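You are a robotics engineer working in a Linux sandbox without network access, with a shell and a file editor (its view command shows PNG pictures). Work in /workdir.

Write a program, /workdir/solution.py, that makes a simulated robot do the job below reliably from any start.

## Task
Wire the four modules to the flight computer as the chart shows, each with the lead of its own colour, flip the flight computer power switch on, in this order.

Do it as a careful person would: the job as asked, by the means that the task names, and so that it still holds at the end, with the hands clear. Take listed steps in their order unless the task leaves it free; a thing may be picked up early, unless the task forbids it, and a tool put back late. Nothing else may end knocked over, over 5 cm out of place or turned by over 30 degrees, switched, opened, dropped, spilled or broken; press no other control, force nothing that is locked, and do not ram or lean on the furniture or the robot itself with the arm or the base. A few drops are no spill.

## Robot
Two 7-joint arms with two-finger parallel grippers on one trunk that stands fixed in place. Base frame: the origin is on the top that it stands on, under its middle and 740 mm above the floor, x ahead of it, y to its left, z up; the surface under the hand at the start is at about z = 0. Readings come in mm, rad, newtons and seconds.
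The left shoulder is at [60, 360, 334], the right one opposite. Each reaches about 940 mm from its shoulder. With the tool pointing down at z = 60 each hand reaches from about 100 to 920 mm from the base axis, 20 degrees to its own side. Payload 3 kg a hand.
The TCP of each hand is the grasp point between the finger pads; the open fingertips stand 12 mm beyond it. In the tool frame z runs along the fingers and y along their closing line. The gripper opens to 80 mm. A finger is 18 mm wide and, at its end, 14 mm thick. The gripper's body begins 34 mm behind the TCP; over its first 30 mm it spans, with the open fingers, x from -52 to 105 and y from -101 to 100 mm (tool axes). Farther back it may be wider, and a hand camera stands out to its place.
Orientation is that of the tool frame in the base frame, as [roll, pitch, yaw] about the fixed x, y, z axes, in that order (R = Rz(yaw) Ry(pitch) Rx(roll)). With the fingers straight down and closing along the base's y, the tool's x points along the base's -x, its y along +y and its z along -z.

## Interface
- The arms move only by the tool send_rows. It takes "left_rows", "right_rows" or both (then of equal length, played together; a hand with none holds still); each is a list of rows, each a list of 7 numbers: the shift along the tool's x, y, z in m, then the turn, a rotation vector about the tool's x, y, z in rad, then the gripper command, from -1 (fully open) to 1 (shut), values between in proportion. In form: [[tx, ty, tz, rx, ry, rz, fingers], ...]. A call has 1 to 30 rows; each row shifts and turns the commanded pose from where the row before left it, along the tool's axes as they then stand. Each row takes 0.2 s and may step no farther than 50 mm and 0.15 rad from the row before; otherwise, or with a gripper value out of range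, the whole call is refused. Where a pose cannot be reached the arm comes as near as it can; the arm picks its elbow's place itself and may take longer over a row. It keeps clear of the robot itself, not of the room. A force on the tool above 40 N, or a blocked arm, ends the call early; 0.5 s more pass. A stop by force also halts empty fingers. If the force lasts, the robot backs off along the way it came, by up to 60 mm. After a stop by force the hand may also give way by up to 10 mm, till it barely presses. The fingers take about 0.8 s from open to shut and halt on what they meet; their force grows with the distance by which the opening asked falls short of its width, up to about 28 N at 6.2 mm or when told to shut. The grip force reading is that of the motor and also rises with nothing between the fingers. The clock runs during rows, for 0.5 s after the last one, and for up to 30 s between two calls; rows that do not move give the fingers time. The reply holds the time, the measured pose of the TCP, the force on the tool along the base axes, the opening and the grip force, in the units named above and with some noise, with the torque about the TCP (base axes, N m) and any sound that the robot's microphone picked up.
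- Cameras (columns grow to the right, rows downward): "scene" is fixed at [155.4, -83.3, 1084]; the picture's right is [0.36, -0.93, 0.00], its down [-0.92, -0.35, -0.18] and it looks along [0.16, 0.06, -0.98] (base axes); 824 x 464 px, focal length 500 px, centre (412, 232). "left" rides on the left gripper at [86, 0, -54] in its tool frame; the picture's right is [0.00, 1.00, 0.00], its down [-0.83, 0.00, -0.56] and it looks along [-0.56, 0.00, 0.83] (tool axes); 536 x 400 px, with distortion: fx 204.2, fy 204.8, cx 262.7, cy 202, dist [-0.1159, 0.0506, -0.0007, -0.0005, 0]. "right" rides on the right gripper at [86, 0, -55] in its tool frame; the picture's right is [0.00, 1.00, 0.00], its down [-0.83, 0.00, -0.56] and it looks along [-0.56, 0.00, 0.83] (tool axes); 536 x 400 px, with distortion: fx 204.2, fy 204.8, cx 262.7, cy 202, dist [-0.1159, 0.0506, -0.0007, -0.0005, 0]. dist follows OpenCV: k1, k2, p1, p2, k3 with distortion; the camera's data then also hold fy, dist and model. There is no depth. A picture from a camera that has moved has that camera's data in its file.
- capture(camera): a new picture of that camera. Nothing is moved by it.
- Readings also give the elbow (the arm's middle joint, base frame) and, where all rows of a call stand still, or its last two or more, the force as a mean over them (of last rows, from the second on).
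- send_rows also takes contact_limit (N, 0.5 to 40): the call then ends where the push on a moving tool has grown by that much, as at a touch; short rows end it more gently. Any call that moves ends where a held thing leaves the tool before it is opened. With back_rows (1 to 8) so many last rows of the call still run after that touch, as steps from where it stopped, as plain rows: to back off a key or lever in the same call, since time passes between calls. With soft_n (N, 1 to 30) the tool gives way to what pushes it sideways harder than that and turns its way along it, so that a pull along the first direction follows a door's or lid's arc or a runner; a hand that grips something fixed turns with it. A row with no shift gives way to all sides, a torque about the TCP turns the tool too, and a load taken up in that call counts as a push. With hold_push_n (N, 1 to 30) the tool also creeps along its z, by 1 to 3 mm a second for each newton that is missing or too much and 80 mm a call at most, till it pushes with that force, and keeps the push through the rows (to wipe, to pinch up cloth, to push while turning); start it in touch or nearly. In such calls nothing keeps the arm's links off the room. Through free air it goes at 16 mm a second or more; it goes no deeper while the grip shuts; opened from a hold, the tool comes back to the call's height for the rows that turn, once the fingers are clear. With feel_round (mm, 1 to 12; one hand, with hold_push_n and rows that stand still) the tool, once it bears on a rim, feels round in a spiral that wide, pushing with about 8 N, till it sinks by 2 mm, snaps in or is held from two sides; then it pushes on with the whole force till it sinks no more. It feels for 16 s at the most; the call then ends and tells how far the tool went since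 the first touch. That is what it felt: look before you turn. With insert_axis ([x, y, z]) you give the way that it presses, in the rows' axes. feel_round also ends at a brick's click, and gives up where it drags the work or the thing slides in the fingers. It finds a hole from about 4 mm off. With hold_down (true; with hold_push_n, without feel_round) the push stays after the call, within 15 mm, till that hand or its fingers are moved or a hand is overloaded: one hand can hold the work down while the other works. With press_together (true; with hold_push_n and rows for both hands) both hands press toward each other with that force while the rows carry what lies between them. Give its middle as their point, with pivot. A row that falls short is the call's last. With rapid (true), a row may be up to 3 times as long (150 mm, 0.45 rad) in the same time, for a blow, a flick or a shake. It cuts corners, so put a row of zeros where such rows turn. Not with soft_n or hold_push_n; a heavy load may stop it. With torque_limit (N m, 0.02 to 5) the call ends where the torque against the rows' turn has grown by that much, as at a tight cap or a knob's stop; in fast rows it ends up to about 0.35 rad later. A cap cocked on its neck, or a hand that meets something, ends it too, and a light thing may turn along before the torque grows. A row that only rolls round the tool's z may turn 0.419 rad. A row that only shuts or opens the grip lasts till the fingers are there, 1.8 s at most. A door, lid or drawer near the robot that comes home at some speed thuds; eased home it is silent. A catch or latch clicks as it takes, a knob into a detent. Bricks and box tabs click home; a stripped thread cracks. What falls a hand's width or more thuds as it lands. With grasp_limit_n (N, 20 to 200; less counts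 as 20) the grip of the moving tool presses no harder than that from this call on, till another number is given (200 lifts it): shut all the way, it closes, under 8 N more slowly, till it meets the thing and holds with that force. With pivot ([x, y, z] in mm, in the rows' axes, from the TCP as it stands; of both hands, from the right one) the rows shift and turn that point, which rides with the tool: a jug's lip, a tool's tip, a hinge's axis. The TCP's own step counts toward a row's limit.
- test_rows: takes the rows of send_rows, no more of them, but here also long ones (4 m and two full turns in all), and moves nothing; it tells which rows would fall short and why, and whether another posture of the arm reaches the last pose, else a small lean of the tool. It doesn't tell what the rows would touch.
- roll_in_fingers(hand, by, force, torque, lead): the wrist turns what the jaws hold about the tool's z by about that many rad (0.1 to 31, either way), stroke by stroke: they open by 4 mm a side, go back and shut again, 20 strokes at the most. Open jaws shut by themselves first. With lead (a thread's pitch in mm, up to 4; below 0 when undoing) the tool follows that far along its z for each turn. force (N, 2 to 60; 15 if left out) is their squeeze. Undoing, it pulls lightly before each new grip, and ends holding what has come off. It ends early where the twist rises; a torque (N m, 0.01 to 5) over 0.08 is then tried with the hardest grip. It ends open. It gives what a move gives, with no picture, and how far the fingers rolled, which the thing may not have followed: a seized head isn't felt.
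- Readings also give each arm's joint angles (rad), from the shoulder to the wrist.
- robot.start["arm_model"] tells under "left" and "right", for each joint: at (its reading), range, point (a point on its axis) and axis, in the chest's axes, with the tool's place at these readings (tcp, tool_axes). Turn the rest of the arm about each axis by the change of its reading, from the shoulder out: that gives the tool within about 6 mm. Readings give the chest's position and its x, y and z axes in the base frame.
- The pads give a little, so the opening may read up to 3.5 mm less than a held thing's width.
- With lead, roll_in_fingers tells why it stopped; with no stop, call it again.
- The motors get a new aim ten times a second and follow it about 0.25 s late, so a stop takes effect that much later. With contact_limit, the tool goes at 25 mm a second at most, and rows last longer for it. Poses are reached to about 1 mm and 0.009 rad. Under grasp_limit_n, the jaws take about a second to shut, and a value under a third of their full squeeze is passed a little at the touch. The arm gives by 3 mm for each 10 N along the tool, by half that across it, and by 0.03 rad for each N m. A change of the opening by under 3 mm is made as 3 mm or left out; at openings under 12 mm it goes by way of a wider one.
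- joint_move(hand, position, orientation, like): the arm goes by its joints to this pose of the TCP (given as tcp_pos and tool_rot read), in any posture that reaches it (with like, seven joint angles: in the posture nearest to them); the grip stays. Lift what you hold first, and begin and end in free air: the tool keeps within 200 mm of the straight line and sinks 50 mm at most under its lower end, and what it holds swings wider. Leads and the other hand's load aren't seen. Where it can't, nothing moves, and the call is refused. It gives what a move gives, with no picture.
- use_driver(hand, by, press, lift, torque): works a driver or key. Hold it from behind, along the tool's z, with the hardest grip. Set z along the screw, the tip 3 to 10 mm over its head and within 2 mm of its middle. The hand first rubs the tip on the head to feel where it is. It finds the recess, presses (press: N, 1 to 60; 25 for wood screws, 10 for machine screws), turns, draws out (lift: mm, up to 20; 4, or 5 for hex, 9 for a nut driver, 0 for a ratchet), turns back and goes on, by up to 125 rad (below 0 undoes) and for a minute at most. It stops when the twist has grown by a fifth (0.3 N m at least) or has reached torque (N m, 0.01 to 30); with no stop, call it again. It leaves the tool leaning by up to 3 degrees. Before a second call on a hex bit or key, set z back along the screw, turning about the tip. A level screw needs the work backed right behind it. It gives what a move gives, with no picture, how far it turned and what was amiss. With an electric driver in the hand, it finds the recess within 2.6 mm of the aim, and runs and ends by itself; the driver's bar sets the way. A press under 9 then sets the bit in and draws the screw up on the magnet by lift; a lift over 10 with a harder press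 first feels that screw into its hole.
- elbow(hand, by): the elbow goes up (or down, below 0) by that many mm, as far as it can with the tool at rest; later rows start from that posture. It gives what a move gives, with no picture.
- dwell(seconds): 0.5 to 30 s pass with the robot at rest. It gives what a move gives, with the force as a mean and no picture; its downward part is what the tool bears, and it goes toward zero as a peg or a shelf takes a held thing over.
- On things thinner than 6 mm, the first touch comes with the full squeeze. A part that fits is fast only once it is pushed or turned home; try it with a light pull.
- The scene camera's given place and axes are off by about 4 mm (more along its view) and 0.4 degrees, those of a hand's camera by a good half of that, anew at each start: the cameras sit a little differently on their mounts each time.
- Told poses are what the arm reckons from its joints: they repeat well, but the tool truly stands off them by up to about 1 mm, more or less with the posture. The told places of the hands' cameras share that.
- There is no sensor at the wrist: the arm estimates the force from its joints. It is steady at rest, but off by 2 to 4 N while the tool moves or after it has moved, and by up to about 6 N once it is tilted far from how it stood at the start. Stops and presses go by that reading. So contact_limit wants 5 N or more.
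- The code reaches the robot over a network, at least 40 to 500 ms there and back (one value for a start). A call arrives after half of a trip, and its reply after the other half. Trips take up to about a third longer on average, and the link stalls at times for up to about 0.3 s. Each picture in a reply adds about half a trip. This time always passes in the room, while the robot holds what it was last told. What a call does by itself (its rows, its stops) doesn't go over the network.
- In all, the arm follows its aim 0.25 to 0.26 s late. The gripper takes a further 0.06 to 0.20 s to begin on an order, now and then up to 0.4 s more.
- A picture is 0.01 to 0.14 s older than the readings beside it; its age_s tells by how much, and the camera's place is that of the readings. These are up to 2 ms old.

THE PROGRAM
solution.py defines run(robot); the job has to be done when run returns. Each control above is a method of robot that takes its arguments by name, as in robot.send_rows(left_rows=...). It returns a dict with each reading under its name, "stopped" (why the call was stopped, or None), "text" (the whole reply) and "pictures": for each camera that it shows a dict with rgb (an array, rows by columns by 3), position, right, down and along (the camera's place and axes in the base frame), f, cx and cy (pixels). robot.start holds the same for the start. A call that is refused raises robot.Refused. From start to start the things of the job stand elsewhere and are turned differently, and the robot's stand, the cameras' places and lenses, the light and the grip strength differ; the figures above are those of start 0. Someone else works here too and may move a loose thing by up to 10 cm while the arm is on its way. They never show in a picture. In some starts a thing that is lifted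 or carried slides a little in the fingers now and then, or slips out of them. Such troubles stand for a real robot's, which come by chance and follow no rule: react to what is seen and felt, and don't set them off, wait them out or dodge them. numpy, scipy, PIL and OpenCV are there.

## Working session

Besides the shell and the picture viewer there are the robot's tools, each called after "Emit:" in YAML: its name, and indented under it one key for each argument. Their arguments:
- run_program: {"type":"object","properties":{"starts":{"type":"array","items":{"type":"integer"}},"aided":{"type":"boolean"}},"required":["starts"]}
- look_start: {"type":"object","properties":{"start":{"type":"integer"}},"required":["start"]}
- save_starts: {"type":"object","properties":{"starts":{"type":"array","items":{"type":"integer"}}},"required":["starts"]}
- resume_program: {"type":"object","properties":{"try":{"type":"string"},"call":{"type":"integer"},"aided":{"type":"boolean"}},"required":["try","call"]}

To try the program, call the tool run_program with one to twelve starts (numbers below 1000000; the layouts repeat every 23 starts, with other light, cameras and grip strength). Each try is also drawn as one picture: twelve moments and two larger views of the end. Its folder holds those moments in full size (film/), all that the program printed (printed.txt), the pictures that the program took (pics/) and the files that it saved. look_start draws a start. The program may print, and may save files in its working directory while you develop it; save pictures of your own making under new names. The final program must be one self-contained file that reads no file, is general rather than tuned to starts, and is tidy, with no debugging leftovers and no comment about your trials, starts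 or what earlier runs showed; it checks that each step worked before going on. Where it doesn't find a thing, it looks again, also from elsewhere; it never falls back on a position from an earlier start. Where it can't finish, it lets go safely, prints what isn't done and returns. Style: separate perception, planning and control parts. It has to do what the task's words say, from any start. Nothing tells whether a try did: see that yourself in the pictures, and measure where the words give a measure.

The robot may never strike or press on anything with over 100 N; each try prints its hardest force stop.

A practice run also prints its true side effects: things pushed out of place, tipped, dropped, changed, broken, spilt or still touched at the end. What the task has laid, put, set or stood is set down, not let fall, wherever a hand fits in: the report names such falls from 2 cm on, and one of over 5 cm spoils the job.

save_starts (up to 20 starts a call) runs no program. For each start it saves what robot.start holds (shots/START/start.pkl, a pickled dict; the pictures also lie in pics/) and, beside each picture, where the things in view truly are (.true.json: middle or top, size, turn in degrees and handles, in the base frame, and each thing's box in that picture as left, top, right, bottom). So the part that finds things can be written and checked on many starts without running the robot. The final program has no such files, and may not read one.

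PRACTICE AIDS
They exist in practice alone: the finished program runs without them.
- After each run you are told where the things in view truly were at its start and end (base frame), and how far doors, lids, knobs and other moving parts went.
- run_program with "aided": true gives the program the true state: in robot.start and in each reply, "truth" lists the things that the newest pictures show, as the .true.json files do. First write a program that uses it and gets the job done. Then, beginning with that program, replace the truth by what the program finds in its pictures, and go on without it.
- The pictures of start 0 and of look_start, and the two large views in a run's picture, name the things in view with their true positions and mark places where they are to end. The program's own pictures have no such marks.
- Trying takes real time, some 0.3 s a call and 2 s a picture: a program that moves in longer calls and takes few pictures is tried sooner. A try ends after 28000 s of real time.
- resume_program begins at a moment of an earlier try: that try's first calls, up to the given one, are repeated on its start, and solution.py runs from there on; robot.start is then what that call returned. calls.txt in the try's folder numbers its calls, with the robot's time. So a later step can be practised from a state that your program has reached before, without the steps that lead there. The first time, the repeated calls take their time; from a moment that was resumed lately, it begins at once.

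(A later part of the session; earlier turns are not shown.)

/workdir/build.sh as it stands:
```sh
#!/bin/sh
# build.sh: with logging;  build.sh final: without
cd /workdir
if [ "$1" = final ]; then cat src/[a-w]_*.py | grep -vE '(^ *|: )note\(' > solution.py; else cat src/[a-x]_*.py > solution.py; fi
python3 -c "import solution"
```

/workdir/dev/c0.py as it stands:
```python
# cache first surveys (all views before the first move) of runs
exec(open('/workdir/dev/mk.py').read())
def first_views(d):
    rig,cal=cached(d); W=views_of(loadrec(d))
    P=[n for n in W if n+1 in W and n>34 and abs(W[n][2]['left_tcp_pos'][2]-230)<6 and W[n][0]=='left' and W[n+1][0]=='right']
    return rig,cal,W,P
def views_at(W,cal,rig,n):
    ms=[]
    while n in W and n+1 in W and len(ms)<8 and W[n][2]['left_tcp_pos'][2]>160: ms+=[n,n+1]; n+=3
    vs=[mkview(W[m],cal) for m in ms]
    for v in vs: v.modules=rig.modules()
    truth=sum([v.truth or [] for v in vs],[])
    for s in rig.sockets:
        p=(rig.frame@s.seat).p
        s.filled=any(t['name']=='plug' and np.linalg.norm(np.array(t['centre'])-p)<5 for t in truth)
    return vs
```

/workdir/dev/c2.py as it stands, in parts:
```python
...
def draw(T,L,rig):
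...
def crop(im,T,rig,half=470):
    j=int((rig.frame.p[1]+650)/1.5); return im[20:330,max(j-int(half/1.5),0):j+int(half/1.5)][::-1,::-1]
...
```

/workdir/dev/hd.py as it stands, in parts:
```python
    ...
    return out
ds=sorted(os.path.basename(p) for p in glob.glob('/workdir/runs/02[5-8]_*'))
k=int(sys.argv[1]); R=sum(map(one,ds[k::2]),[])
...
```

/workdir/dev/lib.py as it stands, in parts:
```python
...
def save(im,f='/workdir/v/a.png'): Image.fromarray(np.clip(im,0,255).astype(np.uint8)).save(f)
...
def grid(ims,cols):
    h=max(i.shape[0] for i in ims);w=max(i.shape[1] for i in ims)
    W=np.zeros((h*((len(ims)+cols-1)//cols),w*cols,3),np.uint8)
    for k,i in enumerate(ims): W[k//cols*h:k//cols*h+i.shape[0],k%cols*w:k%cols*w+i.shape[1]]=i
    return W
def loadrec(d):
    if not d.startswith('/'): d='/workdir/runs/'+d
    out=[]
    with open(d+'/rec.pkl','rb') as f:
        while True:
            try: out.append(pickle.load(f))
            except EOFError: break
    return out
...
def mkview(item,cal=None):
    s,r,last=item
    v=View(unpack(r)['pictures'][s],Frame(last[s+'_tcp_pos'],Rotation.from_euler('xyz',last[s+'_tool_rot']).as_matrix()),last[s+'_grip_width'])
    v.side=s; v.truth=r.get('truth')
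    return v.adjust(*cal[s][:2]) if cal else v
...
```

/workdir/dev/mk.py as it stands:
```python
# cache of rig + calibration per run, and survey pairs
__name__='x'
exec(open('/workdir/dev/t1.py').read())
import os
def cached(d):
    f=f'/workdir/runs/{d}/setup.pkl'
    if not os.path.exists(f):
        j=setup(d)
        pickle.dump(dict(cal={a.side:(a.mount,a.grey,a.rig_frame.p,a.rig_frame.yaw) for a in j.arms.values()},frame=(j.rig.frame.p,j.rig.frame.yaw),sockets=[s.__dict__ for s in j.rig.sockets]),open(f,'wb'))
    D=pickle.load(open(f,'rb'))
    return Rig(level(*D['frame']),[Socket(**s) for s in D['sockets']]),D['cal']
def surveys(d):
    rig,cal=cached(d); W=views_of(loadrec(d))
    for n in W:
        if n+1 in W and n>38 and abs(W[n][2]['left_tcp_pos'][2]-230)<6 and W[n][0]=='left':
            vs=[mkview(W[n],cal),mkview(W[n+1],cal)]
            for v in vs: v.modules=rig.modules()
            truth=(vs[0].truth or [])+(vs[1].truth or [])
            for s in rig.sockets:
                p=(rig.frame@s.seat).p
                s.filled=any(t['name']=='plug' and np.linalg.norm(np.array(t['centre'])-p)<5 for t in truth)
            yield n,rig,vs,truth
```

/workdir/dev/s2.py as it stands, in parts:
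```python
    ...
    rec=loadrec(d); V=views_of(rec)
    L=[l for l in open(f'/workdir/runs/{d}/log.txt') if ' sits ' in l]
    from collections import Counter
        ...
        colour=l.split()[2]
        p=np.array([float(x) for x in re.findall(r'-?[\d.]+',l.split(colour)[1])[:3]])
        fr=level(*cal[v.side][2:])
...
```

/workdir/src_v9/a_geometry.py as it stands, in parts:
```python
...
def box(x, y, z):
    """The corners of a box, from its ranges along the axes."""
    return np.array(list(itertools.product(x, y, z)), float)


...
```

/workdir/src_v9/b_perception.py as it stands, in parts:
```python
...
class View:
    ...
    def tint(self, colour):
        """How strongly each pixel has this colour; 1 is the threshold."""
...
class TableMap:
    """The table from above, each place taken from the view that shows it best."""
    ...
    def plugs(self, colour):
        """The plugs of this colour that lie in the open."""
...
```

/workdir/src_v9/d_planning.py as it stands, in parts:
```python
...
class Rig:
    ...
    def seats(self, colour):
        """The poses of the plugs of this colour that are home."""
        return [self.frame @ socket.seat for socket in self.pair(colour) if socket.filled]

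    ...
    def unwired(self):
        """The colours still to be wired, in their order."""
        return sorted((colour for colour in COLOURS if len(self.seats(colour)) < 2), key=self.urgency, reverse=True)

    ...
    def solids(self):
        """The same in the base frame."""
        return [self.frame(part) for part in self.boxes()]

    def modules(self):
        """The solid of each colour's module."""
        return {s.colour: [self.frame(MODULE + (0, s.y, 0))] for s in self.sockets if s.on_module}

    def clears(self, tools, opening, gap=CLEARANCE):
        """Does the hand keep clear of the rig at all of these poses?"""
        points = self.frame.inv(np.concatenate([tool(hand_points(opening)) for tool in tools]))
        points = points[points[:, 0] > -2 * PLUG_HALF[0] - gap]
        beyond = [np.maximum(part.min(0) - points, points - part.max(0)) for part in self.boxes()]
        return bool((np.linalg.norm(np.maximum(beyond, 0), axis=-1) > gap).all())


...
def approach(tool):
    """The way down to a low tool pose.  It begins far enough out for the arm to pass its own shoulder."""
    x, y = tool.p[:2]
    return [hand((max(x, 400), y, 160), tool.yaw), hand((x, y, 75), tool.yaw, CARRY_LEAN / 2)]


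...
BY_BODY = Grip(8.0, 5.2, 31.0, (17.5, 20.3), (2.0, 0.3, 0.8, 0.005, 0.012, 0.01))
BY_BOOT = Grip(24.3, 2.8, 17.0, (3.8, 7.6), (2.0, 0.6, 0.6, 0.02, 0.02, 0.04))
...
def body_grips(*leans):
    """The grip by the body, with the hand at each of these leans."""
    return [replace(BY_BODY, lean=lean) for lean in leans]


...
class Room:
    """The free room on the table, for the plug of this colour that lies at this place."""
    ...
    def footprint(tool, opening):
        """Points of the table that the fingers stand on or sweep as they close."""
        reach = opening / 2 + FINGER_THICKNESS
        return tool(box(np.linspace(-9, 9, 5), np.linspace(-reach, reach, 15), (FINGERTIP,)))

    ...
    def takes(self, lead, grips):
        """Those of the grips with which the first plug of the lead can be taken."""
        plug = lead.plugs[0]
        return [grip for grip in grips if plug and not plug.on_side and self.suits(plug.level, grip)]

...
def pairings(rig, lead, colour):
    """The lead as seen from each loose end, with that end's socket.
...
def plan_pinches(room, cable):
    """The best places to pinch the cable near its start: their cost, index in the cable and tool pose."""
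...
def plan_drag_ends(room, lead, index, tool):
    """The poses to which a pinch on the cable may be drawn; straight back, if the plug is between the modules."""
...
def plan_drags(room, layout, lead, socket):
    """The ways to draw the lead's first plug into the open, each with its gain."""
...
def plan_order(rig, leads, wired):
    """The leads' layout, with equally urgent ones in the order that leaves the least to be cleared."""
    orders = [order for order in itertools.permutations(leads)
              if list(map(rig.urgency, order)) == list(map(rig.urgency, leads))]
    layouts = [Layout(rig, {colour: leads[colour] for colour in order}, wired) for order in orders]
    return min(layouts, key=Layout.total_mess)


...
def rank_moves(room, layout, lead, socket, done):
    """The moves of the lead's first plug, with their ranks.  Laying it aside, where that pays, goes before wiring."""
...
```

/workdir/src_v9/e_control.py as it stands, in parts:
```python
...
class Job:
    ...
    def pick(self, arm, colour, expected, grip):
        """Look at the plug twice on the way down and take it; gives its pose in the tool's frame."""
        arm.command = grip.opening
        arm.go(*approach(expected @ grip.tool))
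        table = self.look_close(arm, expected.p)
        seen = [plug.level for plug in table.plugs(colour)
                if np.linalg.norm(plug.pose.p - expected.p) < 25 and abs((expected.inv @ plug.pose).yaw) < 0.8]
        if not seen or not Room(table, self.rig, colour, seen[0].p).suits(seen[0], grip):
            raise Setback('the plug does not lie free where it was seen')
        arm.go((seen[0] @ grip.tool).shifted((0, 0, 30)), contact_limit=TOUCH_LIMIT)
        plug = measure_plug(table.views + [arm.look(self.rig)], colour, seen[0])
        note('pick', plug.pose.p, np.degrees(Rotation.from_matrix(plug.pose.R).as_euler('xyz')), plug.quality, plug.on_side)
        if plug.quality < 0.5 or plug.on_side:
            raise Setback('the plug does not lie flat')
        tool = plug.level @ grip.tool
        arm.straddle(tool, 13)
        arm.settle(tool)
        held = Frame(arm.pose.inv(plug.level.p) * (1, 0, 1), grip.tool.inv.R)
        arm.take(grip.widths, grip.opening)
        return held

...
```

```bash
cd /workdir && ./build.sh; grep "MOVE\|SETBACK\|pinch" runs/034_start1003/log.txt | cut -c1-200; cat > dev/p1.py <<'E'
exec(open('/workdir/dev/c2.py').read())
d,k=sys.argv[1].split(':'); rig,cal,W,P=first_views(d); n=P[int(k)]
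vs=views_at(W,cal,rig,n); T=TableMap(vs,rig.solids(),(30,565),(-650,650))
L={c:T.lead(c,rig.seats(c)) for c in rig.unwired()}
lay=plan_order(rig,L,[]); print(list(lay.leads))
for c in sys.argv[2:]:
    for lead,socket in pairings(rig,L[c],c):
        room=Room(T,rig,c,lead.head); print(c,lead.head,socket.name,'takes',len(room.takes(lead,body_grips(0,0.28,-0.28))))
        for cost,i,tool in plan_pinches(room,lead.cable): print('   pinch',round(cost),i,tool.p,round(tool.yaw,2),len(plan_drag_ends(room,lead,i,tool)),room.to_plugs(room.footprint(tool,18)).min())
        for m,g in plan_drags(room,lay,lead,socket): print('   drag',round(m.cost),m.sign,round(g),m.start.p,m.end.p)
        print('   ',[(round(r),type(m).__name__) for r,m in sorted(rank_moves(room,lay,lead,socket,[]),key=lambda e:e[0])[:5]])
save(cv2.resize(crop(draw(T,L,rig),T,rig,560),None,fx=2,fy=2))
E
python3 dev/p1.py 034_start1003:0 yellow blue
```

```text
#46 MOVE yellow right 722 [ 387. -252.] -1 drag [ 355. -388.]
#50 SETBACK the right arm was stopped on its way
#60 MOVE yellow right 710 [ 374. -256.] 21 drag [ 347. -373.]
#64 SETBACK the right arm was stopped on its way
#77 MOVE yellow right 821 [ 358. -257.] 18 drag [ 367. -396.]
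#81 SETBACK the right arm was stopped on its way
#94 MOVE yellow right -200 [ 391. -500.] -25 [ 314. -525.] 8.0 -0.28
#118 MOVE yellow right 717 [ 330. -276.] -9 drag [ 295. -473.]
    arm.touch_down(pinch)
['red', 'blue', 'yellow', 'green']
yellow [ 391.3 -499.9] port A takes 3
   pinch 6 3 [ 355.52 -484.28   13.2 ] -0.51 113 174.41775415727665
   pinch 11 6 [ 342.72 -476.47   13.2 ] -0.56 114 168.91422582484444
   pinch 15 9 [ 330.   -468.52   13.2 ] -0.55 114 164.41891969713384
   pinch 116 60 [ 287.1  -290.39   13.2 ] 0.73 86 71.80023281724304
   pinch 92 57 [ 272.13 -296.68   13.2 ] 0.42 86 94.32942282279794
   pinch 19 12 [ 317.04 -461.01   13.2 ] -0.48 114 162.09549687077129
   pinch 83 54 [ 257.37 -300.1    13.2 ] 0.65 89 104.56137800838545
   pinch 24 15 [ 303.59 -454.37   13.2 ] -0.46 113 162.01415958762024
   drag 1998 1 8 [ 355.52 -484.28   13.2 ] [ 317.15 -495.58   34.  ]
   drag 221 -1 314 [ 355.52 -484.28   13.2 ] [ 327.33 -600.92   34.  ]
   drag 1958 1 326 [ 342.72 -476.47   13.2 ] [ 148.88 -525.72   34.  ]
   drag 268 -1 444 [ 342.72 -476.47   13.2 ] [ 249.25 -606.33   34.  ]
   drag 1877 1 309 [ 330.   -468.52   13.2 ] [ 135.04 -513.15   34.  ]
   drag 269 -1 349 [ 330.   -468.52   13.2 ] [ 294.7  -583.21   34.  ]
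   drag 396 1 -11 [ 287.1  -290.39   13.2 ] [ 156.66 -166.36   34.  ]
   drag 1208 -1 -11 [ 287.1  -290.39   13.2 ] [ 156.66 -166.36   34.  ]
   drag 377 1 18 [ 272.13 -296.68   13.2 ] [ 160.85 -106.91   34.  ]
   drag 1126 -1 18 [ 272.13 -296.68   13.2 ] [ 160.85 -106.91   34.  ]
   drag 1793 1 358 [ 317.04 -461.01   13.2 ] [ 141.21 -499.54   34.  ]
   drag 426 -1 566 [ 317.04 -461.01   13.2 ] [ 268.55 -613.49   34.  ]
   drag 447 1 57 [ 257.37 -300.1    13.2 ] [ 134.88 -117.36   34.  ]
   drag 1278 -1 57 [ 257.37 -300.1    13.2 ] [ 134.88 -117.36   34.  ]
   drag 1721 1 421 [ 303.59 -454.37   13.2 ] [ 147.42 -489.18   34.  ]
   drag 598 -1 758 [ 303.59 -454.37   13.2 ] [ 243.67 -645.18   34.  ]
    [(-765, 'Carry'), (-765, 'Carry'), (-426, 'Carry')]
yellow [ 422.76 -240.66] the yellow module takes 0
   pinch 53 27 [ 276.68 -294.86   13.2 ] 0.39 112 89.99427859976797
   pinch 47 30 [ 261.53 -297.36   13.2 ] 0.55 109 101.71362076730803
   pinch 52 33 [ 250.22 -306.99   13.2 ] 0.85 106 110.07619103882334
   pinch 57 36 [ 241.64 -319.26   13.2 ] 1.05 101 119.51555424175889
   pinch 433 3 [ 388.26 -251.51   13.2 ] -0.0 96 0.0
   pinch 438 6 [ 372.97 -252.84   13.2 ] 0.31 106 0.0
   pinch 446 9 [ 360.05 -256.84   13.2 ] -0.07 109 8.484967076969683
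   pinch 464 21 [ 303.11 -283.95   13.2 ] 0.03 115 64.71324764297447
   drag 852 1 539 [ 276.68 -294.86   13.2 ] [ 237.11 -364.38   34.  ]
   drag 1195 -1 911 [ 276.68 -294.86   13.2 ] [ 243.17 -492.03   34.  ]
   drag 823 1 586 [ 261.53 -297.36   13.2 ] [ 243.1  -395.65   34.  ]
   drag 1324 -1 878 [ 261.53 -297.36   13.2 ] [ 224.66 -493.93   34.  ]
   drag 908 1 582 [ 250.22 -306.99   13.2 ] [ 234.63 -405.76   34.  ]
   drag 1390 -1 884 [ 250.22 -306.99   13.2 ] [ 219.03 -504.54   34.  ]
   drag 639 1 -126 [ 241.64 -319.26   13.2 ] [ 142.4  -169.09   34.  ]
   drag 1471 -1 873 [ 241.64 -319.26   13.2 ] [ 218.86 -517.96   34.  ]
   drag 701 1 915 [ 388.26 -251.51   13.2 ] [ 277.14 -336.68   34.  ]
   drag 726 -1 1014 [ 388.26 -251.51   13.2 ] [ 357.88 -388.18   34.  ]
   drag 706 1 825 [ 372.97 -252.84   13.2 ] [ 302.  -349.6   34. ]
   drag 733 -1 763 [ 372.97 -252.84   13.2 ] [ 344.97 -348.84   34.  ]
   drag 701 1 724 [ 360.05 -256.84   13.2 ] [ 301.93 -338.23   34.  ]
   drag 798 -1 831 [ 360.05 -256.84   13.2 ] [ 369.4  -376.48   34.  ]
   drag 952 1 579 [ 303.11 -283.95   13.2 ] [ 262.98 -353.15   34.  ]
   drag 1398 -1 987 [ 303.11 -283.95   13.2 ] [ 271.51 -461.15   34.  ]
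    [(-988, 'Drag'), (-914, 'Drag'), (-819, 'Drag'), (-733, 'Drag'), (-730, 'Drag')]
blue [ 391.89 -275.52] the blue module takes 3
   pinch 42 21 [ 268.01 -260.15   13.2 ] -0.5 108 119.57129926893653
   pinch 81 51 [ 196.79 -153.31   13.2 ] 1.34 78 153.22271385666437
   pinch 84 54 [ 201.87 -139.25   13.2 ] 1.14 77 143.29809630416764
   pinch 37 24 [ 251.55 -260.11   13.2 ] -0.3 105 139.53681696007098
   pinch 88 57 [ 209.34 -126.35   13.2 ] 0.9 79 133.89419275544395
   pinch 92 60 [ 220.2  -116.08   13.2 ] 0.68 82 123.71185542460597
   pinch 77 48 [ 195.1  -168.15   13.2 ] 1.51 76 162.38710797668662
   pinch 96 63 [ 232.27 -107.19   13.2 ] 0.6 85 110.15985483680936
   drag 304 1 -47 [ 268.01 -260.15   13.2 ] [ 252.43 -223.31   34.  ]
   drag 986 -1 -47 [ 268.01 -260.15   13.2 ] [ 252.43 -223.31   34.  ]
   drag 334 1 230 [ 196.79 -153.31   13.2 ] [ 157.68 -144.96   34.  ]
   drag 789 -1 173 [ 196.79 -153.31   13.2 ] [ 162.89 -132.08   34.  ]
   drag 319 1 219 [ 201.87 -139.25   13.2 ] [ 144.1  -123.07   34.  ]
   drag 640 -1 151 [ 201.87 -139.25   13.2 ] [ 153.11 -104.29   34.  ]
   drag 322 1 -40 [ 251.55 -260.11   13.2 ] [ 235.45 -223.49   34.  ]
   drag 1114 -1 -40 [ 251.55 -260.11   13.2 ] [ 235.45 -223.49   34.  ]
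   drag 345 1 263 [ 209.34 -126.35   13.2 ] [ 152.69 -106.57   34.  ]
   drag 514 -1 170 [ 209.34 -126.35   13.2 ] [162.87 -88.39  34.  ]
   drag 345 1 256 [ 220.2  -116.08   13.2 ] [ 140.3  -112.06   34.  ]
   drag 420 -1 261 [ 220.2  -116.08   13.2 ] [164.92 -92.75  34.  ]
   drag 332 1 179 [ 195.1  -168.15   13.2 ] [ 159.99 -148.99   34.  ]
   drag 948 -1 179 [ 195.1  -168.15   13.2 ] [ 159.99 -148.99   34.  ]
   drag 347 1 165 [ 232.27 -107.19   13.2 ] [142.79 -62.54  34.  ]
   drag 375 -1 165 [ 232.27 -107.19   13.2 ] [142.79 -62.54  34.  ]
    []
blue [347.84 -39.82] port C takes 3
   pinch 6 3 [313.67 -58.61  13.2 ] 0.57 114 130.25726647195842
   pinch 11 6 [301.4  -67.24  13.2 ] 0.62 111 138.43406519818865
   pinch 15 9 [288.96 -75.58  13.2 ] 0.55 111 137.45749809654785
   pinch 19 12 [275.9  -82.94  13.2 ] 0.47 110 136.65676704224296
   pinch 24 15 [262.38 -89.41  13.2 ] 0.47 104 136.24840236083475
   pinch 29 18 [249.31 -96.76  13.2 ] 0.52 100 137.03040309554012
   pinch 33 21 [ 236.42 -104.41   13.2 ] 0.57 97 140.04435081493307
   pinch 38 24 [ 224.15 -113.03   13.2 ] 0.65 94 146.0006480617806
   drag 194 1 269 [313.67 -58.61  13.2 ] [278.62 -77.88  34.  ]
   drag 190 -1 269 [313.67 -58.61  13.2 ] [278.62 -77.88  34.  ]
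   drag 199 1 269 [301.4  -67.24  13.2 ] [266.96 -87.57  34.  ]
   drag 194 -1 269 [301.4  -67.24  13.2 ] [266.96 -87.57  34.  ]
   drag 203 1 269 [288.96 -75.58  13.2 ] [254.77 -96.34  34.  ]
   drag 198 -1 269 [288.96 -75.58  13.2 ] [254.77 -96.34  34.  ]
   drag 208 1 269 [275.9  -82.94  13.2 ] [ 241.59 -103.5    34.  ]
   drag 208 -1 272 [275.9  -82.94  13.2 ] [216.65 -73.48  34.  ]
   drag 213 1 269 [262.38 -89.41  13.2 ] [ 227.78 -109.48   34.  ]
   drag 212 -1 220 [262.38 -89.41  13.2 ] [222.97 -82.54  34.  ]
   drag 218 1 269 [249.31 -96.76  13.2 ] [ 214.68 -116.78   34.  ]
   drag 221 -1 218 [249.31 -96.76  13.2 ] [197.34 -66.78  34.  ]
   drag 223 1 268 [ 236.42 -104.41   13.2 ] [ 201.81 -124.47   34.  ]
   drag 257 -1 220 [ 236.42 -104.41   13.2 ] [197.01 -97.53  34.  ]
   drag 229 1 263 [ 224.15 -113.03   13.2 ] [ 189.73 -133.41   34.  ]
   drag 276 -1 157 [ 224.15 -113.03   13.2 ] [189.3  -93.41  34.  ]
    [(-656, 'Carry'), (-651, 'Carry'), (-648, 'Carry'), (-648, 'Carry'), (-643, 'Carry')]
```

```bash
cd /workdir && python3 - <<'E'
L=[l.split() for l in open('/workdir/runs/030_start1003/calls.txt')]
s='';t=0
for l in L:
    d=float(l[1])-t;t=float(l[1])
    if l[3]=='test_rows': s+=f'\n{l[0]}: '
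    elif l[3]=='capture': s+='C '
    else: s+=('J' if l[3]=='joint_move' else '')+f'{d:.1f} '
print(s)
E
cat > dev/p2.py <<'E'
exec(open('/workdir/dev/c2.py').read())
import re,os
ims=[]
for d in [os.path.basename(p) for g in sys.argv[1:] for p in sorted(glob.glob('/workdir/runs/'+g))]:
    log=open(f'/workdir/runs/{d}/log.txt').read().splitlines()
    if not any('not lie free' in l for l in log): continue
    rig,cal,W,P=first_views(d)
    for i,l in enumerate(log):
        if 'not lie free' not in l: continue
        n=int(l.split()[0][1:]); mv=[m for m in log[:i] if ' MOVE ' in m][-1]; colour=mv.split()[2]
        p=np.array([float(x) for x in re.findall(r'-?[\d.]+',mv.split('[')[1].split(']')[0])]); back,lean=map(float,mv.split()[-2:])
        grip=replace(BY_BODY if back<10 else BY_BOOT,lean=lean)
        vs=views_at(W,cal,rig,max(q for q in P if q<n)); v=mkview(W[n],cal); v.modules=rig.modules()
        print(d,mv[:90])
        for name,T in (('survey',TableMap(vs,rig.solids(),(30,565),(-650,650))),('close',TableMap([v],rig.solids(),*(p[:,None]+(-70,70))))):
            pl=[q for q in T.plugs(colour) if np.linalg.norm(q.pose.p[:2]-p)<25]
            if not pl: print('   ',name,'none'); continue
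            pose=pl[0].level; R=Room(T,rig,colour,pose.p); tool=pose@grip.tool; f=R.footprint(tool,grip.opening)
            print('   ',name,pose.p[:2],round(np.degrees(pose.yaw)),'plugs %.1f body %.1f fingers %.1f'%(R.to_plugs(f).min(),R.to_cables(pose(box((-12,-6,0,6,12),(-6,0,6),(0,)))).min(),R.to_cables(f).min()),rig.clears([tool,approach(tool)[-1]],grip.opening))
        ims.append(lab(v.rgb[::-1,::-1][60:300,120:420],f'{d[4:]} #{n} {colour}'))
save(grid(ims,5))
E
python3 dev/p2.py '027_*' '028_*' '031_*'
```

```text
1.0 1.3 1.4 C C 7.8 3.1 C 1.8 C 2.0 C 2.0 C 1.8 C 1.2 C 4.2 C 2.5 C 4.2 3.0 C 1.8 C 2.0 C 2.0 C 1.8 C 1.2 C 4.2 C 2.4 2.3 C C 1.4 C C 3.0 
46: 2.7 C 1.6 C 1.4 0.8 1.7 0.8 0.8 0.8 0.9 3.1 4.0 2.5 1.0 1.0 1.9 2.2 2.5 C C 1.2 C C 3.0 
72: 4.8 0.8 C 1.8 C 1.4 1.7 0.8 0.8 0.8 0.9 3.0 10.2 2.5 1.2 1.2 2.2 3.6 2.3 C C 1.3 C C 3.2 
98: 4.5 C 1.8 C 1.4 0.8 1.7 0.8 0.8 1.2 3.8 5.6 2.5 1.0 1.2 1.8 4.3 2.6 C C 1.2 C C 3.1 
123: 2.9 C 1.7 C 1.3 1.8 0.8 0.7 1.2 2.3 7.7 2.4 1.0 1.2 1.5 1.4 2.5 C C 1.2 C C 3.0 
147: 2.6 C 2.5 1.5 1.5 2.2 2.4 C C 1.4 C C 3.1 
161: 2.5 C 2.3 1.4 1.5 2.3 2.4 C C 1.2 C C 2.6 C C 3.2 
178: 2.8 C 2.3 1.7 1.8 2.9 2.4 C C 1.2 C C 2.5 C C 3.2 
195: 1.8 C 1.7 C 1.4 1.7 0.8 1.0 3.4 2.7 2.6 0.9 1.2 1.8 2.1 2.4 C C 1.2 C C 3.1 
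218: 2.7 C 1.7 C 2.1 0.8 1.7 0.8 0.8 0.8 1.0 2.3 4.7 2.6 0.9 1.2 1.6 1.6 2.4 C C 1.3 C C 2.9 
244: 2.6 C 2.3 1.2 1.6 2.1 2.4 C C 1.3 C C 3.1 J1.2 
259: 3.6 C 1.7 C 1.3 1.8 0.8 1.0 2.6 2.8 2.6 1.0 1.2 1.5 2.8 2.4 C C 1.2 C C 2.9 
282: 2.5 C 2.3 1.5 1.7 2.2 2.3 C C 1.4 C C 2.9 
296: 2.6 C 2.3 1.5 2.3 2.3 3.2 C C 1.2 C C 2.7 C C 3.2 
313: 
314: 4.8 C 3.1 1.6 0.9 0.8 0.8 1.0 9.3 0.7 1.2 1.2 1.2 1.5 1.5 J3.2 2.3 C C 1.3 C C 2.9 
338: 4.0 C 1.6 C 1.3 1.8 0.8 1.0 8.9 C 3.2 3.0 1.4 1.0 1.6 3.0 2.4 C C 1.2 C C 2.8 
362: 4.9 C 1.6 C 1.4 0.8 0.8 1.8 0.8 0.7 1.2 5.0 C 3.2 0.8 0.7 0.8 3.1 1.4 1.2 1.8 5.3 2.4 C C 2.0 C C 2.9 
392: 2.3 C 2.3 1.6 0.8 0.8 0.7 1.0 5.4 0.8 1.3 1.4 1.0 3.4 2.1 J5.3 2.5 C C 1.2 C C 3.0 
416: 5.1 C 2.3 1.6 0.8 0.8 0.7 1.0 5.5 0.8 1.4 1.6 1.2 1.8 4.9 3.1 C C 1.3 C C 3.0 J1.2 
440: 4.4 C 2.0 C 1.4 0.8 0.8 0.8 1.8 0.7 1.0 7.3 C 3.3 0.8 0.8 0.8 2.9 1.6 1.2 1.4 3.2 2.3 C C 1.4 C C 2.9 
470: 3.0 C 1.8 2.4 2.4 C C 1.4 C C 2.8 
482: 4.9 C 2.2 1.6 0.8 1.0 3.0 0.8 1.3 1.2 1.2 1.9 4.2 2.3 C C 1.3 C C 2.9 
503: 5.0 C 1.6 4.6 2.4 C C 1.4 C C 2.9 
515: 4.9 0.8 C 2.2 1.6 0.8 0.8 0.8 1.1 3.0 0.8 1.4 1.2 1.1 1.8 4.4 2.4 C C 1.3 C C 2.8 
539: 5.2 C 1.6 4.8 2.5 C C 1.3 C C 3.0 J1.3 
552: 5.0 0.8 C 2.4 1.5 0.8 1.0 3.0 0.7 1.4 1.2 1.2 1.8 4.3 0.8 2.6 C C 1.3 C C 2.9 
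575: 5.2 C 2.0 4.6 2.3 C C 1.4 C C 3.0 
587: 5.0 C 2.2 1.6 0.8 0.8 0.7 1.0 3.1 0.8 1.4 1.2 1.2 1.7 5.4 J2.0 2.4 C C 1.4 C C 3.0 
611: 5.1 C 2.3 1.6 0.8 1.0 2.9 0.8 1.4 1.2 1.1 1.6 4.3 2.6 C C 1.3 C C 2.8 J1.6 
633: 4.8 C 1.8 C 1.3 0.8 0.8 1.8 0.9 15.3 C 3.3 0.8 3.4 1.0 1.1 2.2 2.7 2.4 C C 2.1 C C 2.8 
659: 4.5 C 2.0 C 1.3 1.8 0.8 0.8 1.0 11.8 C 2.8 0.8 0.8 2.9 1.6 1.2 1.5 3.0 J1.8 2.4 C C 1.4 C C 2.7 J1.2 
688: 5.2 C 1.7 C 1.4 0.8 1.8 0.7 0.8 1.0 21.5 3.6 C 3.0 0.8 3.0 1.8 1.2 2.0 2.9 2.4 C C 1.4 C C 2.7 
716: 4.8 0.7 C 1.8 C 1.3 0.8 1.8 0.8 0.8 0.7 1.0 13.3 C 3.3 0.8 0.7 0.8 3.2 1.0 1.2 1.6 3.0 2.4 C C 1.4 C C 2.7 
747: 5.0 C 2.3 1.6 0.8 0.7 0.8 1.0 3.8 0.8 1.4 1.1 1.0 1.7 4.4 J1.2 2.4 C C 1.4 C C 2.8 
771: 4.9 C 2.3 1.6 0.8 0.7 0.8 1.0 3.0 0.8 1.3 1.2 1.2 1.8 4.1 2.4 C C 1.5 C C 2.9 
794: 4.8 C 1.6 C 1.3 1.8 0.9 6.9 C 3.1 0.8 0.8 3.0 1.3 1.2 1.8 5.3 J2.1 2.4 C C 3.2 2.1 C 2.0 C 1.2 C 1.1 C 3.3 2.1 C 2.0 C 1.2 C 1.2 C 4.1 4.1 C 3.0 C 1.7 C 1.5 1.5 2.3 1.2 1.6 C 2.2 C 2.3 C 3.2 
027_start119 #276 MOVE yellow left -242 [ 250. -190.] -14 [ 289. -250.] 8.0 0
    survey [ 249.86 -189.72] -14 plugs 166.0 body 2.0 fingers 0.0 True
    close [ 248.84 -191.99] -18 plugs 1000.0 body 0.0 fingers 0.0 True
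027_start119 #480 MOVE green right 116 [314. 294.] 83 [372.  20.] 8.0 0
    survey [313.98 294.48] 83 plugs 1000.0 body 3.3 fingers 0.0 True
    close [314.23 296.08] 83 plugs 1000.0 body 2.4 fingers 0.0 True
027_start125 #258 MOVE blue right 51 [ 421. -250.] -27 the blue module 8.0 0.28
    survey [ 420.8  -250.15] -27 plugs 92.4 body 115.9 fingers 92.4 True
    close [ 423.34 -250.21] -27 plugs 1000.0 body 1000.0 fingers 1000.0 False
027_start135 #127 MOVE yellow right -851 [ 365. -287.] -30 [ 390. -475.] 8.0 -0.28
    survey [ 364.86 -286.77] -30 plugs 4.2 body 22.4 fingers 3.7 True
    close [ 364.02 -286.09] -32 plugs 1.5 body 21.5 fingers 1.5 True
028_start139 #71 MOVE green left -127 [457. 383.] -28 [390. 500.] 8.0 0.28
    survey [457.19 383.24] -28 plugs 82.1 body 185.2 fingers 162.4 True
    close [458.59 382.44] -26 plugs 1000.0 body 1000.0 fingers 1000.0 False
028_start142 #384 MOVE green right 122 [317. 297.] 82 [373.  20.] 8.0 0
    survey [317.15 296.95] 82 plugs 805.8 body 3.8 fingers 0.0 True
    close [317.86 296.19] 82 plugs 1000.0 body 1.0 fingers 0.0 True
028_start149 #439 MOVE yellow left 65 [ 202. -138.] 45 the yellow module 8.0 0.28
    survey [ 202.09 -138.03] 45 plugs 252.3 body 94.8 fingers 85.4 True
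    close [ 202.35 -139.77] 45 plugs 1000.0 body 1.3 fingers 1.5 True
031_start1011 #438 MOVE green right 116 [315. 293.] 83 [372.  20.] 8.0 0
    survey [315.34 293.52] 83 plugs 1000.0 body 2.7 fingers 0.0 True
    close [314.89 293.34] 82 plugs 1000.0 body 2.1 fingers 0.0 True
031_start1019 #138 MOVE green left -329 [356.  38.] -26 [365. 150.] 8.0 0
    survey [355.42  35.91] -23 plugs 42.9 body 5.8 fingers 0.0 True
    close [356.74  37.97] -27 plugs 1000.0 body 0.3 fingers 0.0 True
031_start1021 #441 MOVE green right 108 [305. 292.] 85 [372.  20.] 8.0 0
    survey [304.96 292.25] 85 plugs 1000.0 body 2.7 fingers 0.0 True
    close [305.22 291.25] 85 plugs 1000.0 body 1.3 fingers 0.0 True
031_start1021 #477 MOVE green right 101 [287. 241.] 74 [372.  20.] 8.0 0
    survey [287.4  240.54] 74 plugs 1000.0 body 3.9 fingers 0.0 True
    close [287.27 239.91] 76 plugs 1000.0 body 0.6 fingers 0.0 True
```

View /workdir/v/a.png

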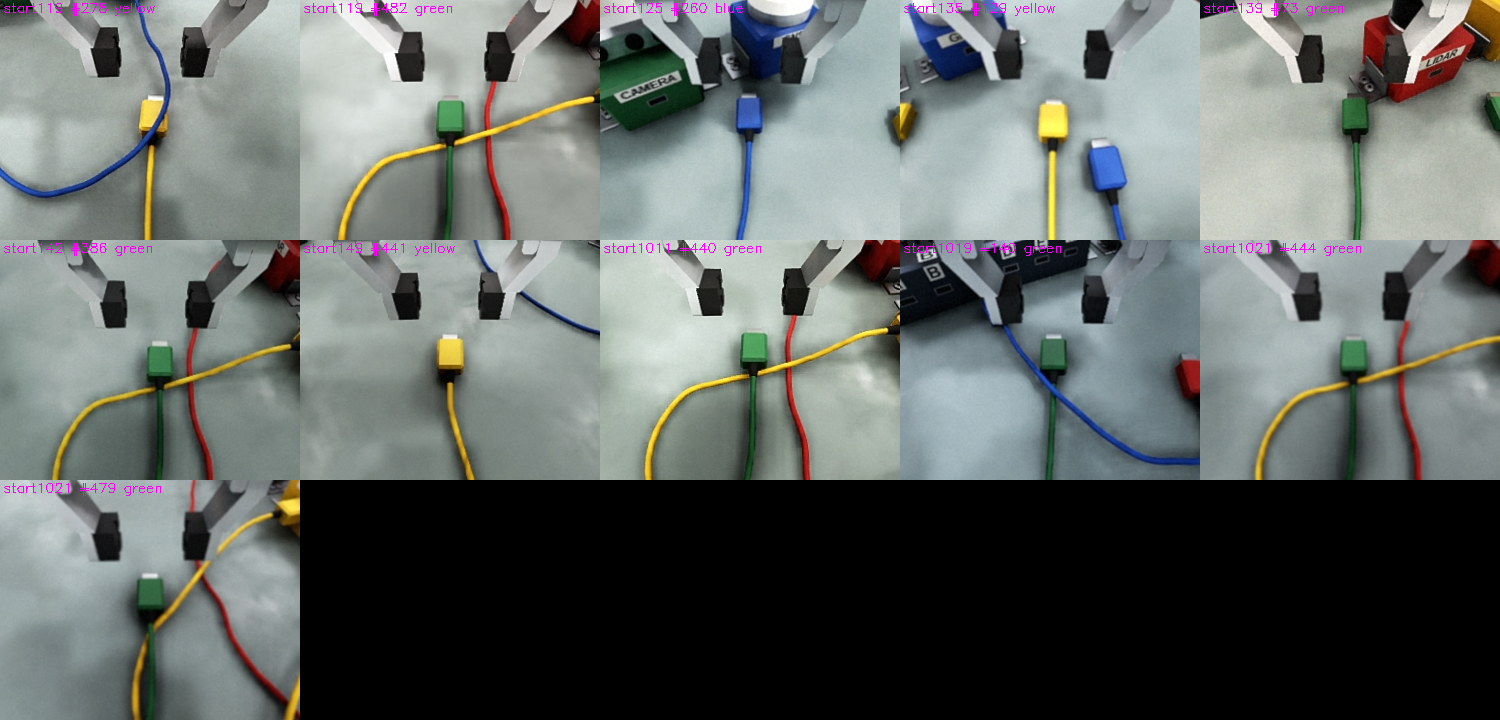

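```bash
cd /workdir && python3 - <<'E'
exec(open('/workdir/dev/c0.py').read())
rec=loadrec('028_start145')
for n in (190,191,193,300): print(n,[l for l in rec[n][2]['text'].splitlines() if 'stops' in l])
rig,cal,W,P=first_views('028_start149'); v=mkview(W[441],cal)
m=(v.tint('red')>0.85); m[:120]=0; m[280:]=0; m[:,:200]=0; m[:,340:]=0
print(m.sum()); print(np.c_[np.argwhere(m),v.hsv[m],v.tint('red')[m],v.tint('yellow')[m]][:40])
E
cat > solution.py <<'E'
def run(robot):
    print('\n'.join(l for l in robot.start['text'].splitlines() if not l.startswith(('chest',))))
E
```

```text
190 []
191 ['stops so far: 1, the hardest at 40 N']
193 ['stops so far: 2, the hardest at 40 N']
300 []
13
[[199.   266.    18.37   0.98   0.05   1.25   0.06]
 [199.   267.    13.4    0.99   0.03   0.93   0.  ]
 [205.   271.    16.85   0.75   0.04   0.93   0.  ]
 [206.   270.    10.07   0.92   0.03   0.85   0.  ]
 [207.   270.    18.07   0.92   0.05   1.16   0.01]
 [207.   271.    21.29   0.82   0.08   0.86   0.55]
 [208.   268.     9.24   0.95   0.03   0.93   0.  ]
 [208.   269.    20.01   0.98   0.05   0.92   0.29]
 [209.   266.    20.73   0.99   0.08   1.15   0.55]
 [209.   267.    20.83   1.     0.09   1.2    0.61]
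 [209.   271.    22.92   0.98   0.13   0.86   1.27]
 [209.   272.    20.55   0.99   0.13   1.51   0.66]
 [209.   273.    22.52   0.99   0.13   0.98   1.18]]
```

Emit:
resume_program:
  try: "030_start1003"
  call: 330

```text
start 1003: the program ran to its end; ended at 500 s after 0 calls; force stops 1, the hardest at 40 N; side effects: none; picture: runs/035_start1003/film.png
truly, at the start (base frame, mm): data lead middle [275.0, 117.0, 4.0]; plug middle [384.0, 193.0, 7.0], turned -84.0 degrees; plug middle [410.0, 72.0, 7.0], turned -84.0 degrees; data lead middle [285.0, -207.0, 4.0]; plug middle [420.0, -235.0, 7.0], turned -125.0 degrees; plug middle [342.0, -332.0, 7.0], turned -130.0 degrees; data lead middle [250.0, 246.0, 4.0]; plug middle [338.0, 359.0, 7.0], turned -63.0 degrees; plug middle [379.0, 244.0, 7.0], turned -59.0 degrees; data lead middle [270.0, -154.0, 3.0]; plug middle [347.0, -39.0, 7.0], turned -62.0 degrees; plug middle [407.0, -149.0, 7.0], turned -61.0 degrees; flight computer power switch middle [497.0, -70.0, 72.0], turned to -0.0 degrees (shut 0.0, open 50.0); wiring chart middle [624.0, 0.0, 171.0], turned -90.0 degrees; brushless motor middle [764.0, 262.0, 178.0], turned 70.0 degrees; servo middle [880.0, 260.0, 179.0], turned 10.0 degrees
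truly, at the end (base frame, mm): data lead middle [262.0, 149.0, 3.0]; plug middle [343.0, 276.0, 7.0], turned -71.0 degrees; plug middle [410.0, 72.0, 7.0], turned -89.0 degrees; data lead middle [292.0, -489.0, 4.0]; plug middle [383.0, -378.0, 8.0], turned -40.0 degrees; plug middle [394.0, -459.0, 7.0], turned -46.0 degrees; data lead middle [173.0, 245.0, 3.0]; plug middle [337.0, 359.0, 7.0], turned -62.0 degrees; plug middle [192.0, 73.0, 7.0], turned -135.0 degrees; data lead middle [265.0, -268.0, 3.0]; plug middle [342.0, -101.0, 7.0], turned -54.0 degrees; plug middle [390.0, -410.0, 7.0], turned -117.0 degrees; flight computer power switch middle [497.0, -70.0, 72.0], turned to -0.0 degrees (shut 0.0, open 50.0)
truly, parts that move: flight computer power switch turns from 0 (shut) to 50 (open) degrees: -0 at the start, -0 to -0 on the way, -0 at the end
time_s: 499.6
left_tcp_pos: [340.9, 560.2, 299.8]
left_tool_rot: [3.142, 0.002, -3.135]
left_ft_force: [-0.3, -0.5, 1.0]
left_wrist_torque: [0.11, -0.24, 0.12]
left_grip_width: 80.0
left_gripper_force: 0.0
left_joint angles: [0.009, -0.728, -0.606, 2.717, -0.44, 1.096, -0.25]
left_elbow: [-99.0, 408.0, 615.1]
right_tcp_pos: [339.9, -560.4, 299.8]
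right_tool_rot: [3.138, 0.002, 3.14]
right_ft_force: [-0.4, -1.9, -0.1]
right_wrist_torque: [0.42, -0.19, -0.08]
right_grip_width: 45.2
right_gripper_force: 0.2
right_joint angles: [-0.232, -0.653, -0.382, 2.731, -0.26, 1.044, -0.407]
right_elbow: [-73.9, -359.9, 631.9]
stops so far: 1, the hardest at 40 N
```

Emit:
resume_program:
  try: "030_start1003"
  call: 327

```text
start 1003: the program ran to its end; ended at 493 s after 0 calls; force stops 1, the hardest at 40 N; side effects: none; picture: runs/036_start1003/film.png
truly, at the start (base frame, mm): data lead middle [275.0, 117.0, 4.0]; plug middle [384.0, 193.0, 7.0], turned -84.0 degrees; plug middle [410.0, 72.0, 7.0], turned -84.0 degrees; data lead middle [285.0, -207.0, 4.0]; plug middle [420.0, -235.0, 7.0], turned -125.0 degrees; plug middle [342.0, -332.0, 7.0], turned -130.0 degrees; data lead middle [250.0, 246.0, 4.0]; plug middle [338.0, 359.0, 7.0], turned -63.0 degrees; plug middle [379.0, 244.0, 7.0], turned -59.0 degrees; data lead middle [270.0, -154.0, 3.0]; plug middle [347.0, -39.0, 7.0], turned -62.0 degrees; plug middle [407.0, -149.0, 7.0], turned -61.0 degrees; flight computer power switch middle [497.0, -70.0, 72.0], turned to -0.0 degrees (shut 0.0, open 50.0); wiring chart middle [624.0, 0.0, 171.0], turned -90.0 degrees; brushless motor middle [764.0, 262.0, 178.0], turned 70.0 degrees; servo middle [880.0, 260.0, 179.0], turned 10.0 degrees
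truly, at the end (base frame, mm): data lead middle [262.0, 149.0, 3.0]; plug middle [343.0, 276.0, 7.0], turned -71.0 degrees; plug middle [410.0, 72.0, 7.0], turned -89.0 degrees; data lead middle [292.0, -489.0, 4.0]; plug middle [383.0, -378.0, 8.0], turned -40.0 degrees; plug middle [394.0, -459.0, 7.0], turned -46.0 degrees; data lead middle [173.0, 245.0, 3.0]; plug middle [337.0, 359.0, 7.0], turned -62.0 degrees; plug middle [192.0, 73.0, 7.0], turned -135.0 degrees; data lead middle [265.0, -268.0, 3.0]; plug middle [342.0, -101.0, 7.0], turned -54.0 degrees; plug middle [390.0, -410.0, 7.0], turned -117.0 degrees
truly, parts that move: flight computer power switch turns from 0 (shut) to 50 (open) degrees: -0 at the start, -0 to -0 on the way, -0 at the end
time_s: 493.4
left_tcp_pos: [339.0, 559.2, 300.5]
left_tool_rot: [3.14, 0.004, 3.14]
left_ft_force: [1.1, -0.5, 0.0]
left_wrist_torque: [0.16, 0.21, 0.07]
left_grip_width: 80.0
left_gripper_force: 0.0
left_joint angles: [0.007, -0.74, -0.602, 2.724, -0.443, 1.1, -0.255]
left_elbow: [-102.9, 407.8, 613.0]
right_tcp_pos: [326.9, -480.3, 51.2]
right_tool_rot: [3.136, 0.002, 2.69]
right_ft_force: [-1.4, -2.5, 0.0]
right_wrist_torque: [0.38, -0.17, -0.11]
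right_grip_width: 45.2
right_gripper_force: 0.1
right_joint angles: [-1.724, -1.068, 1.833, 2.873, 1.684, 1.023, -0.969]
right_elbow: [183.0, -88.0, 466.7]
right joints allow a turn about the tool's z of: [2.967, -2.618]
stops so far: 1, the hardest at 40 N
```

Emit:
resume_program:
  try: "030_start1003"
  call: 316

```text
start 1003: the program ran to its end; ended at 472 s after 0 calls; force stops 1, the hardest at 40 N; side effects: none; picture: runs/037_start1003/film.png
truly, at the start (base frame, mm): data lead middle [275.0, 117.0, 4.0]; plug middle [384.0, 193.0, 7.0], turned -84.0 degrees; plug middle [410.0, 72.0, 7.0], turned -84.0 degrees; data lead middle [285.0, -207.0, 4.0]; plug middle [420.0, -235.0, 7.0], turned -125.0 degrees; plug middle [342.0, -332.0, 7.0], turned -130.0 degrees; data lead middle [250.0, 246.0, 4.0]; plug middle [338.0, 359.0, 7.0], turned -63.0 degrees; plug middle [379.0, 244.0, 7.0], turned -59.0 degrees; data lead middle [270.0, -154.0, 3.0]; plug middle [347.0, -39.0, 7.0], turned -62.0 degrees; plug middle [407.0, -149.0, 7.0], turned -61.0 degrees; flight computer power switch middle [497.0, -70.0, 72.0], turned to -0.0 degrees (shut 0.0, open 50.0); wiring chart middle [624.0, 0.0, 171.0], turned -90.0 degrees; brushless motor middle [764.0, 262.0, 178.0], turned 70.0 degrees; servo middle [880.0, 260.0, 179.0], turned 10.0 degrees
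truly, at the end (base frame, mm): data lead middle [262.0, 149.0, 3.0]; plug middle [343.0, 276.0, 7.0], turned -71.0 degrees; plug middle [410.0, 72.0, 7.0], turned -89.0 degrees; data lead middle [288.0, -348.0, 4.0]; plug middle [422.0, -241.0, 7.0], turned -70.0 degrees; plug middle [388.0, -450.0, 7.0], turned -94.0 degrees; data lead middle [173.0, 245.0, 3.0]; plug middle [337.0, 359.0, 7.0], turned -62.0 degrees; plug middle [192.0, 73.0, 7.0], turned -135.0 degrees; data lead middle [250.0, -198.0, 3.0]; plug middle [339.0, -100.0, 7.0], turned -86.0 degrees; plug middle [398.0, -275.0, 7.0], turned -95.0 degrees; flight computer power switch middle [497.0, -70.0, 72.0], turned to -0.0 degrees (shut 0.0, open 50.0); wiring chart middle [624.0, 0.0, 171.0], turned -90.0 degrees
truly, parts that move: flight computer power switch turns from 0 (shut) to 50 (open) degrees: -0 at the start, -0 to -0 on the way, -0 at the end
taken
```

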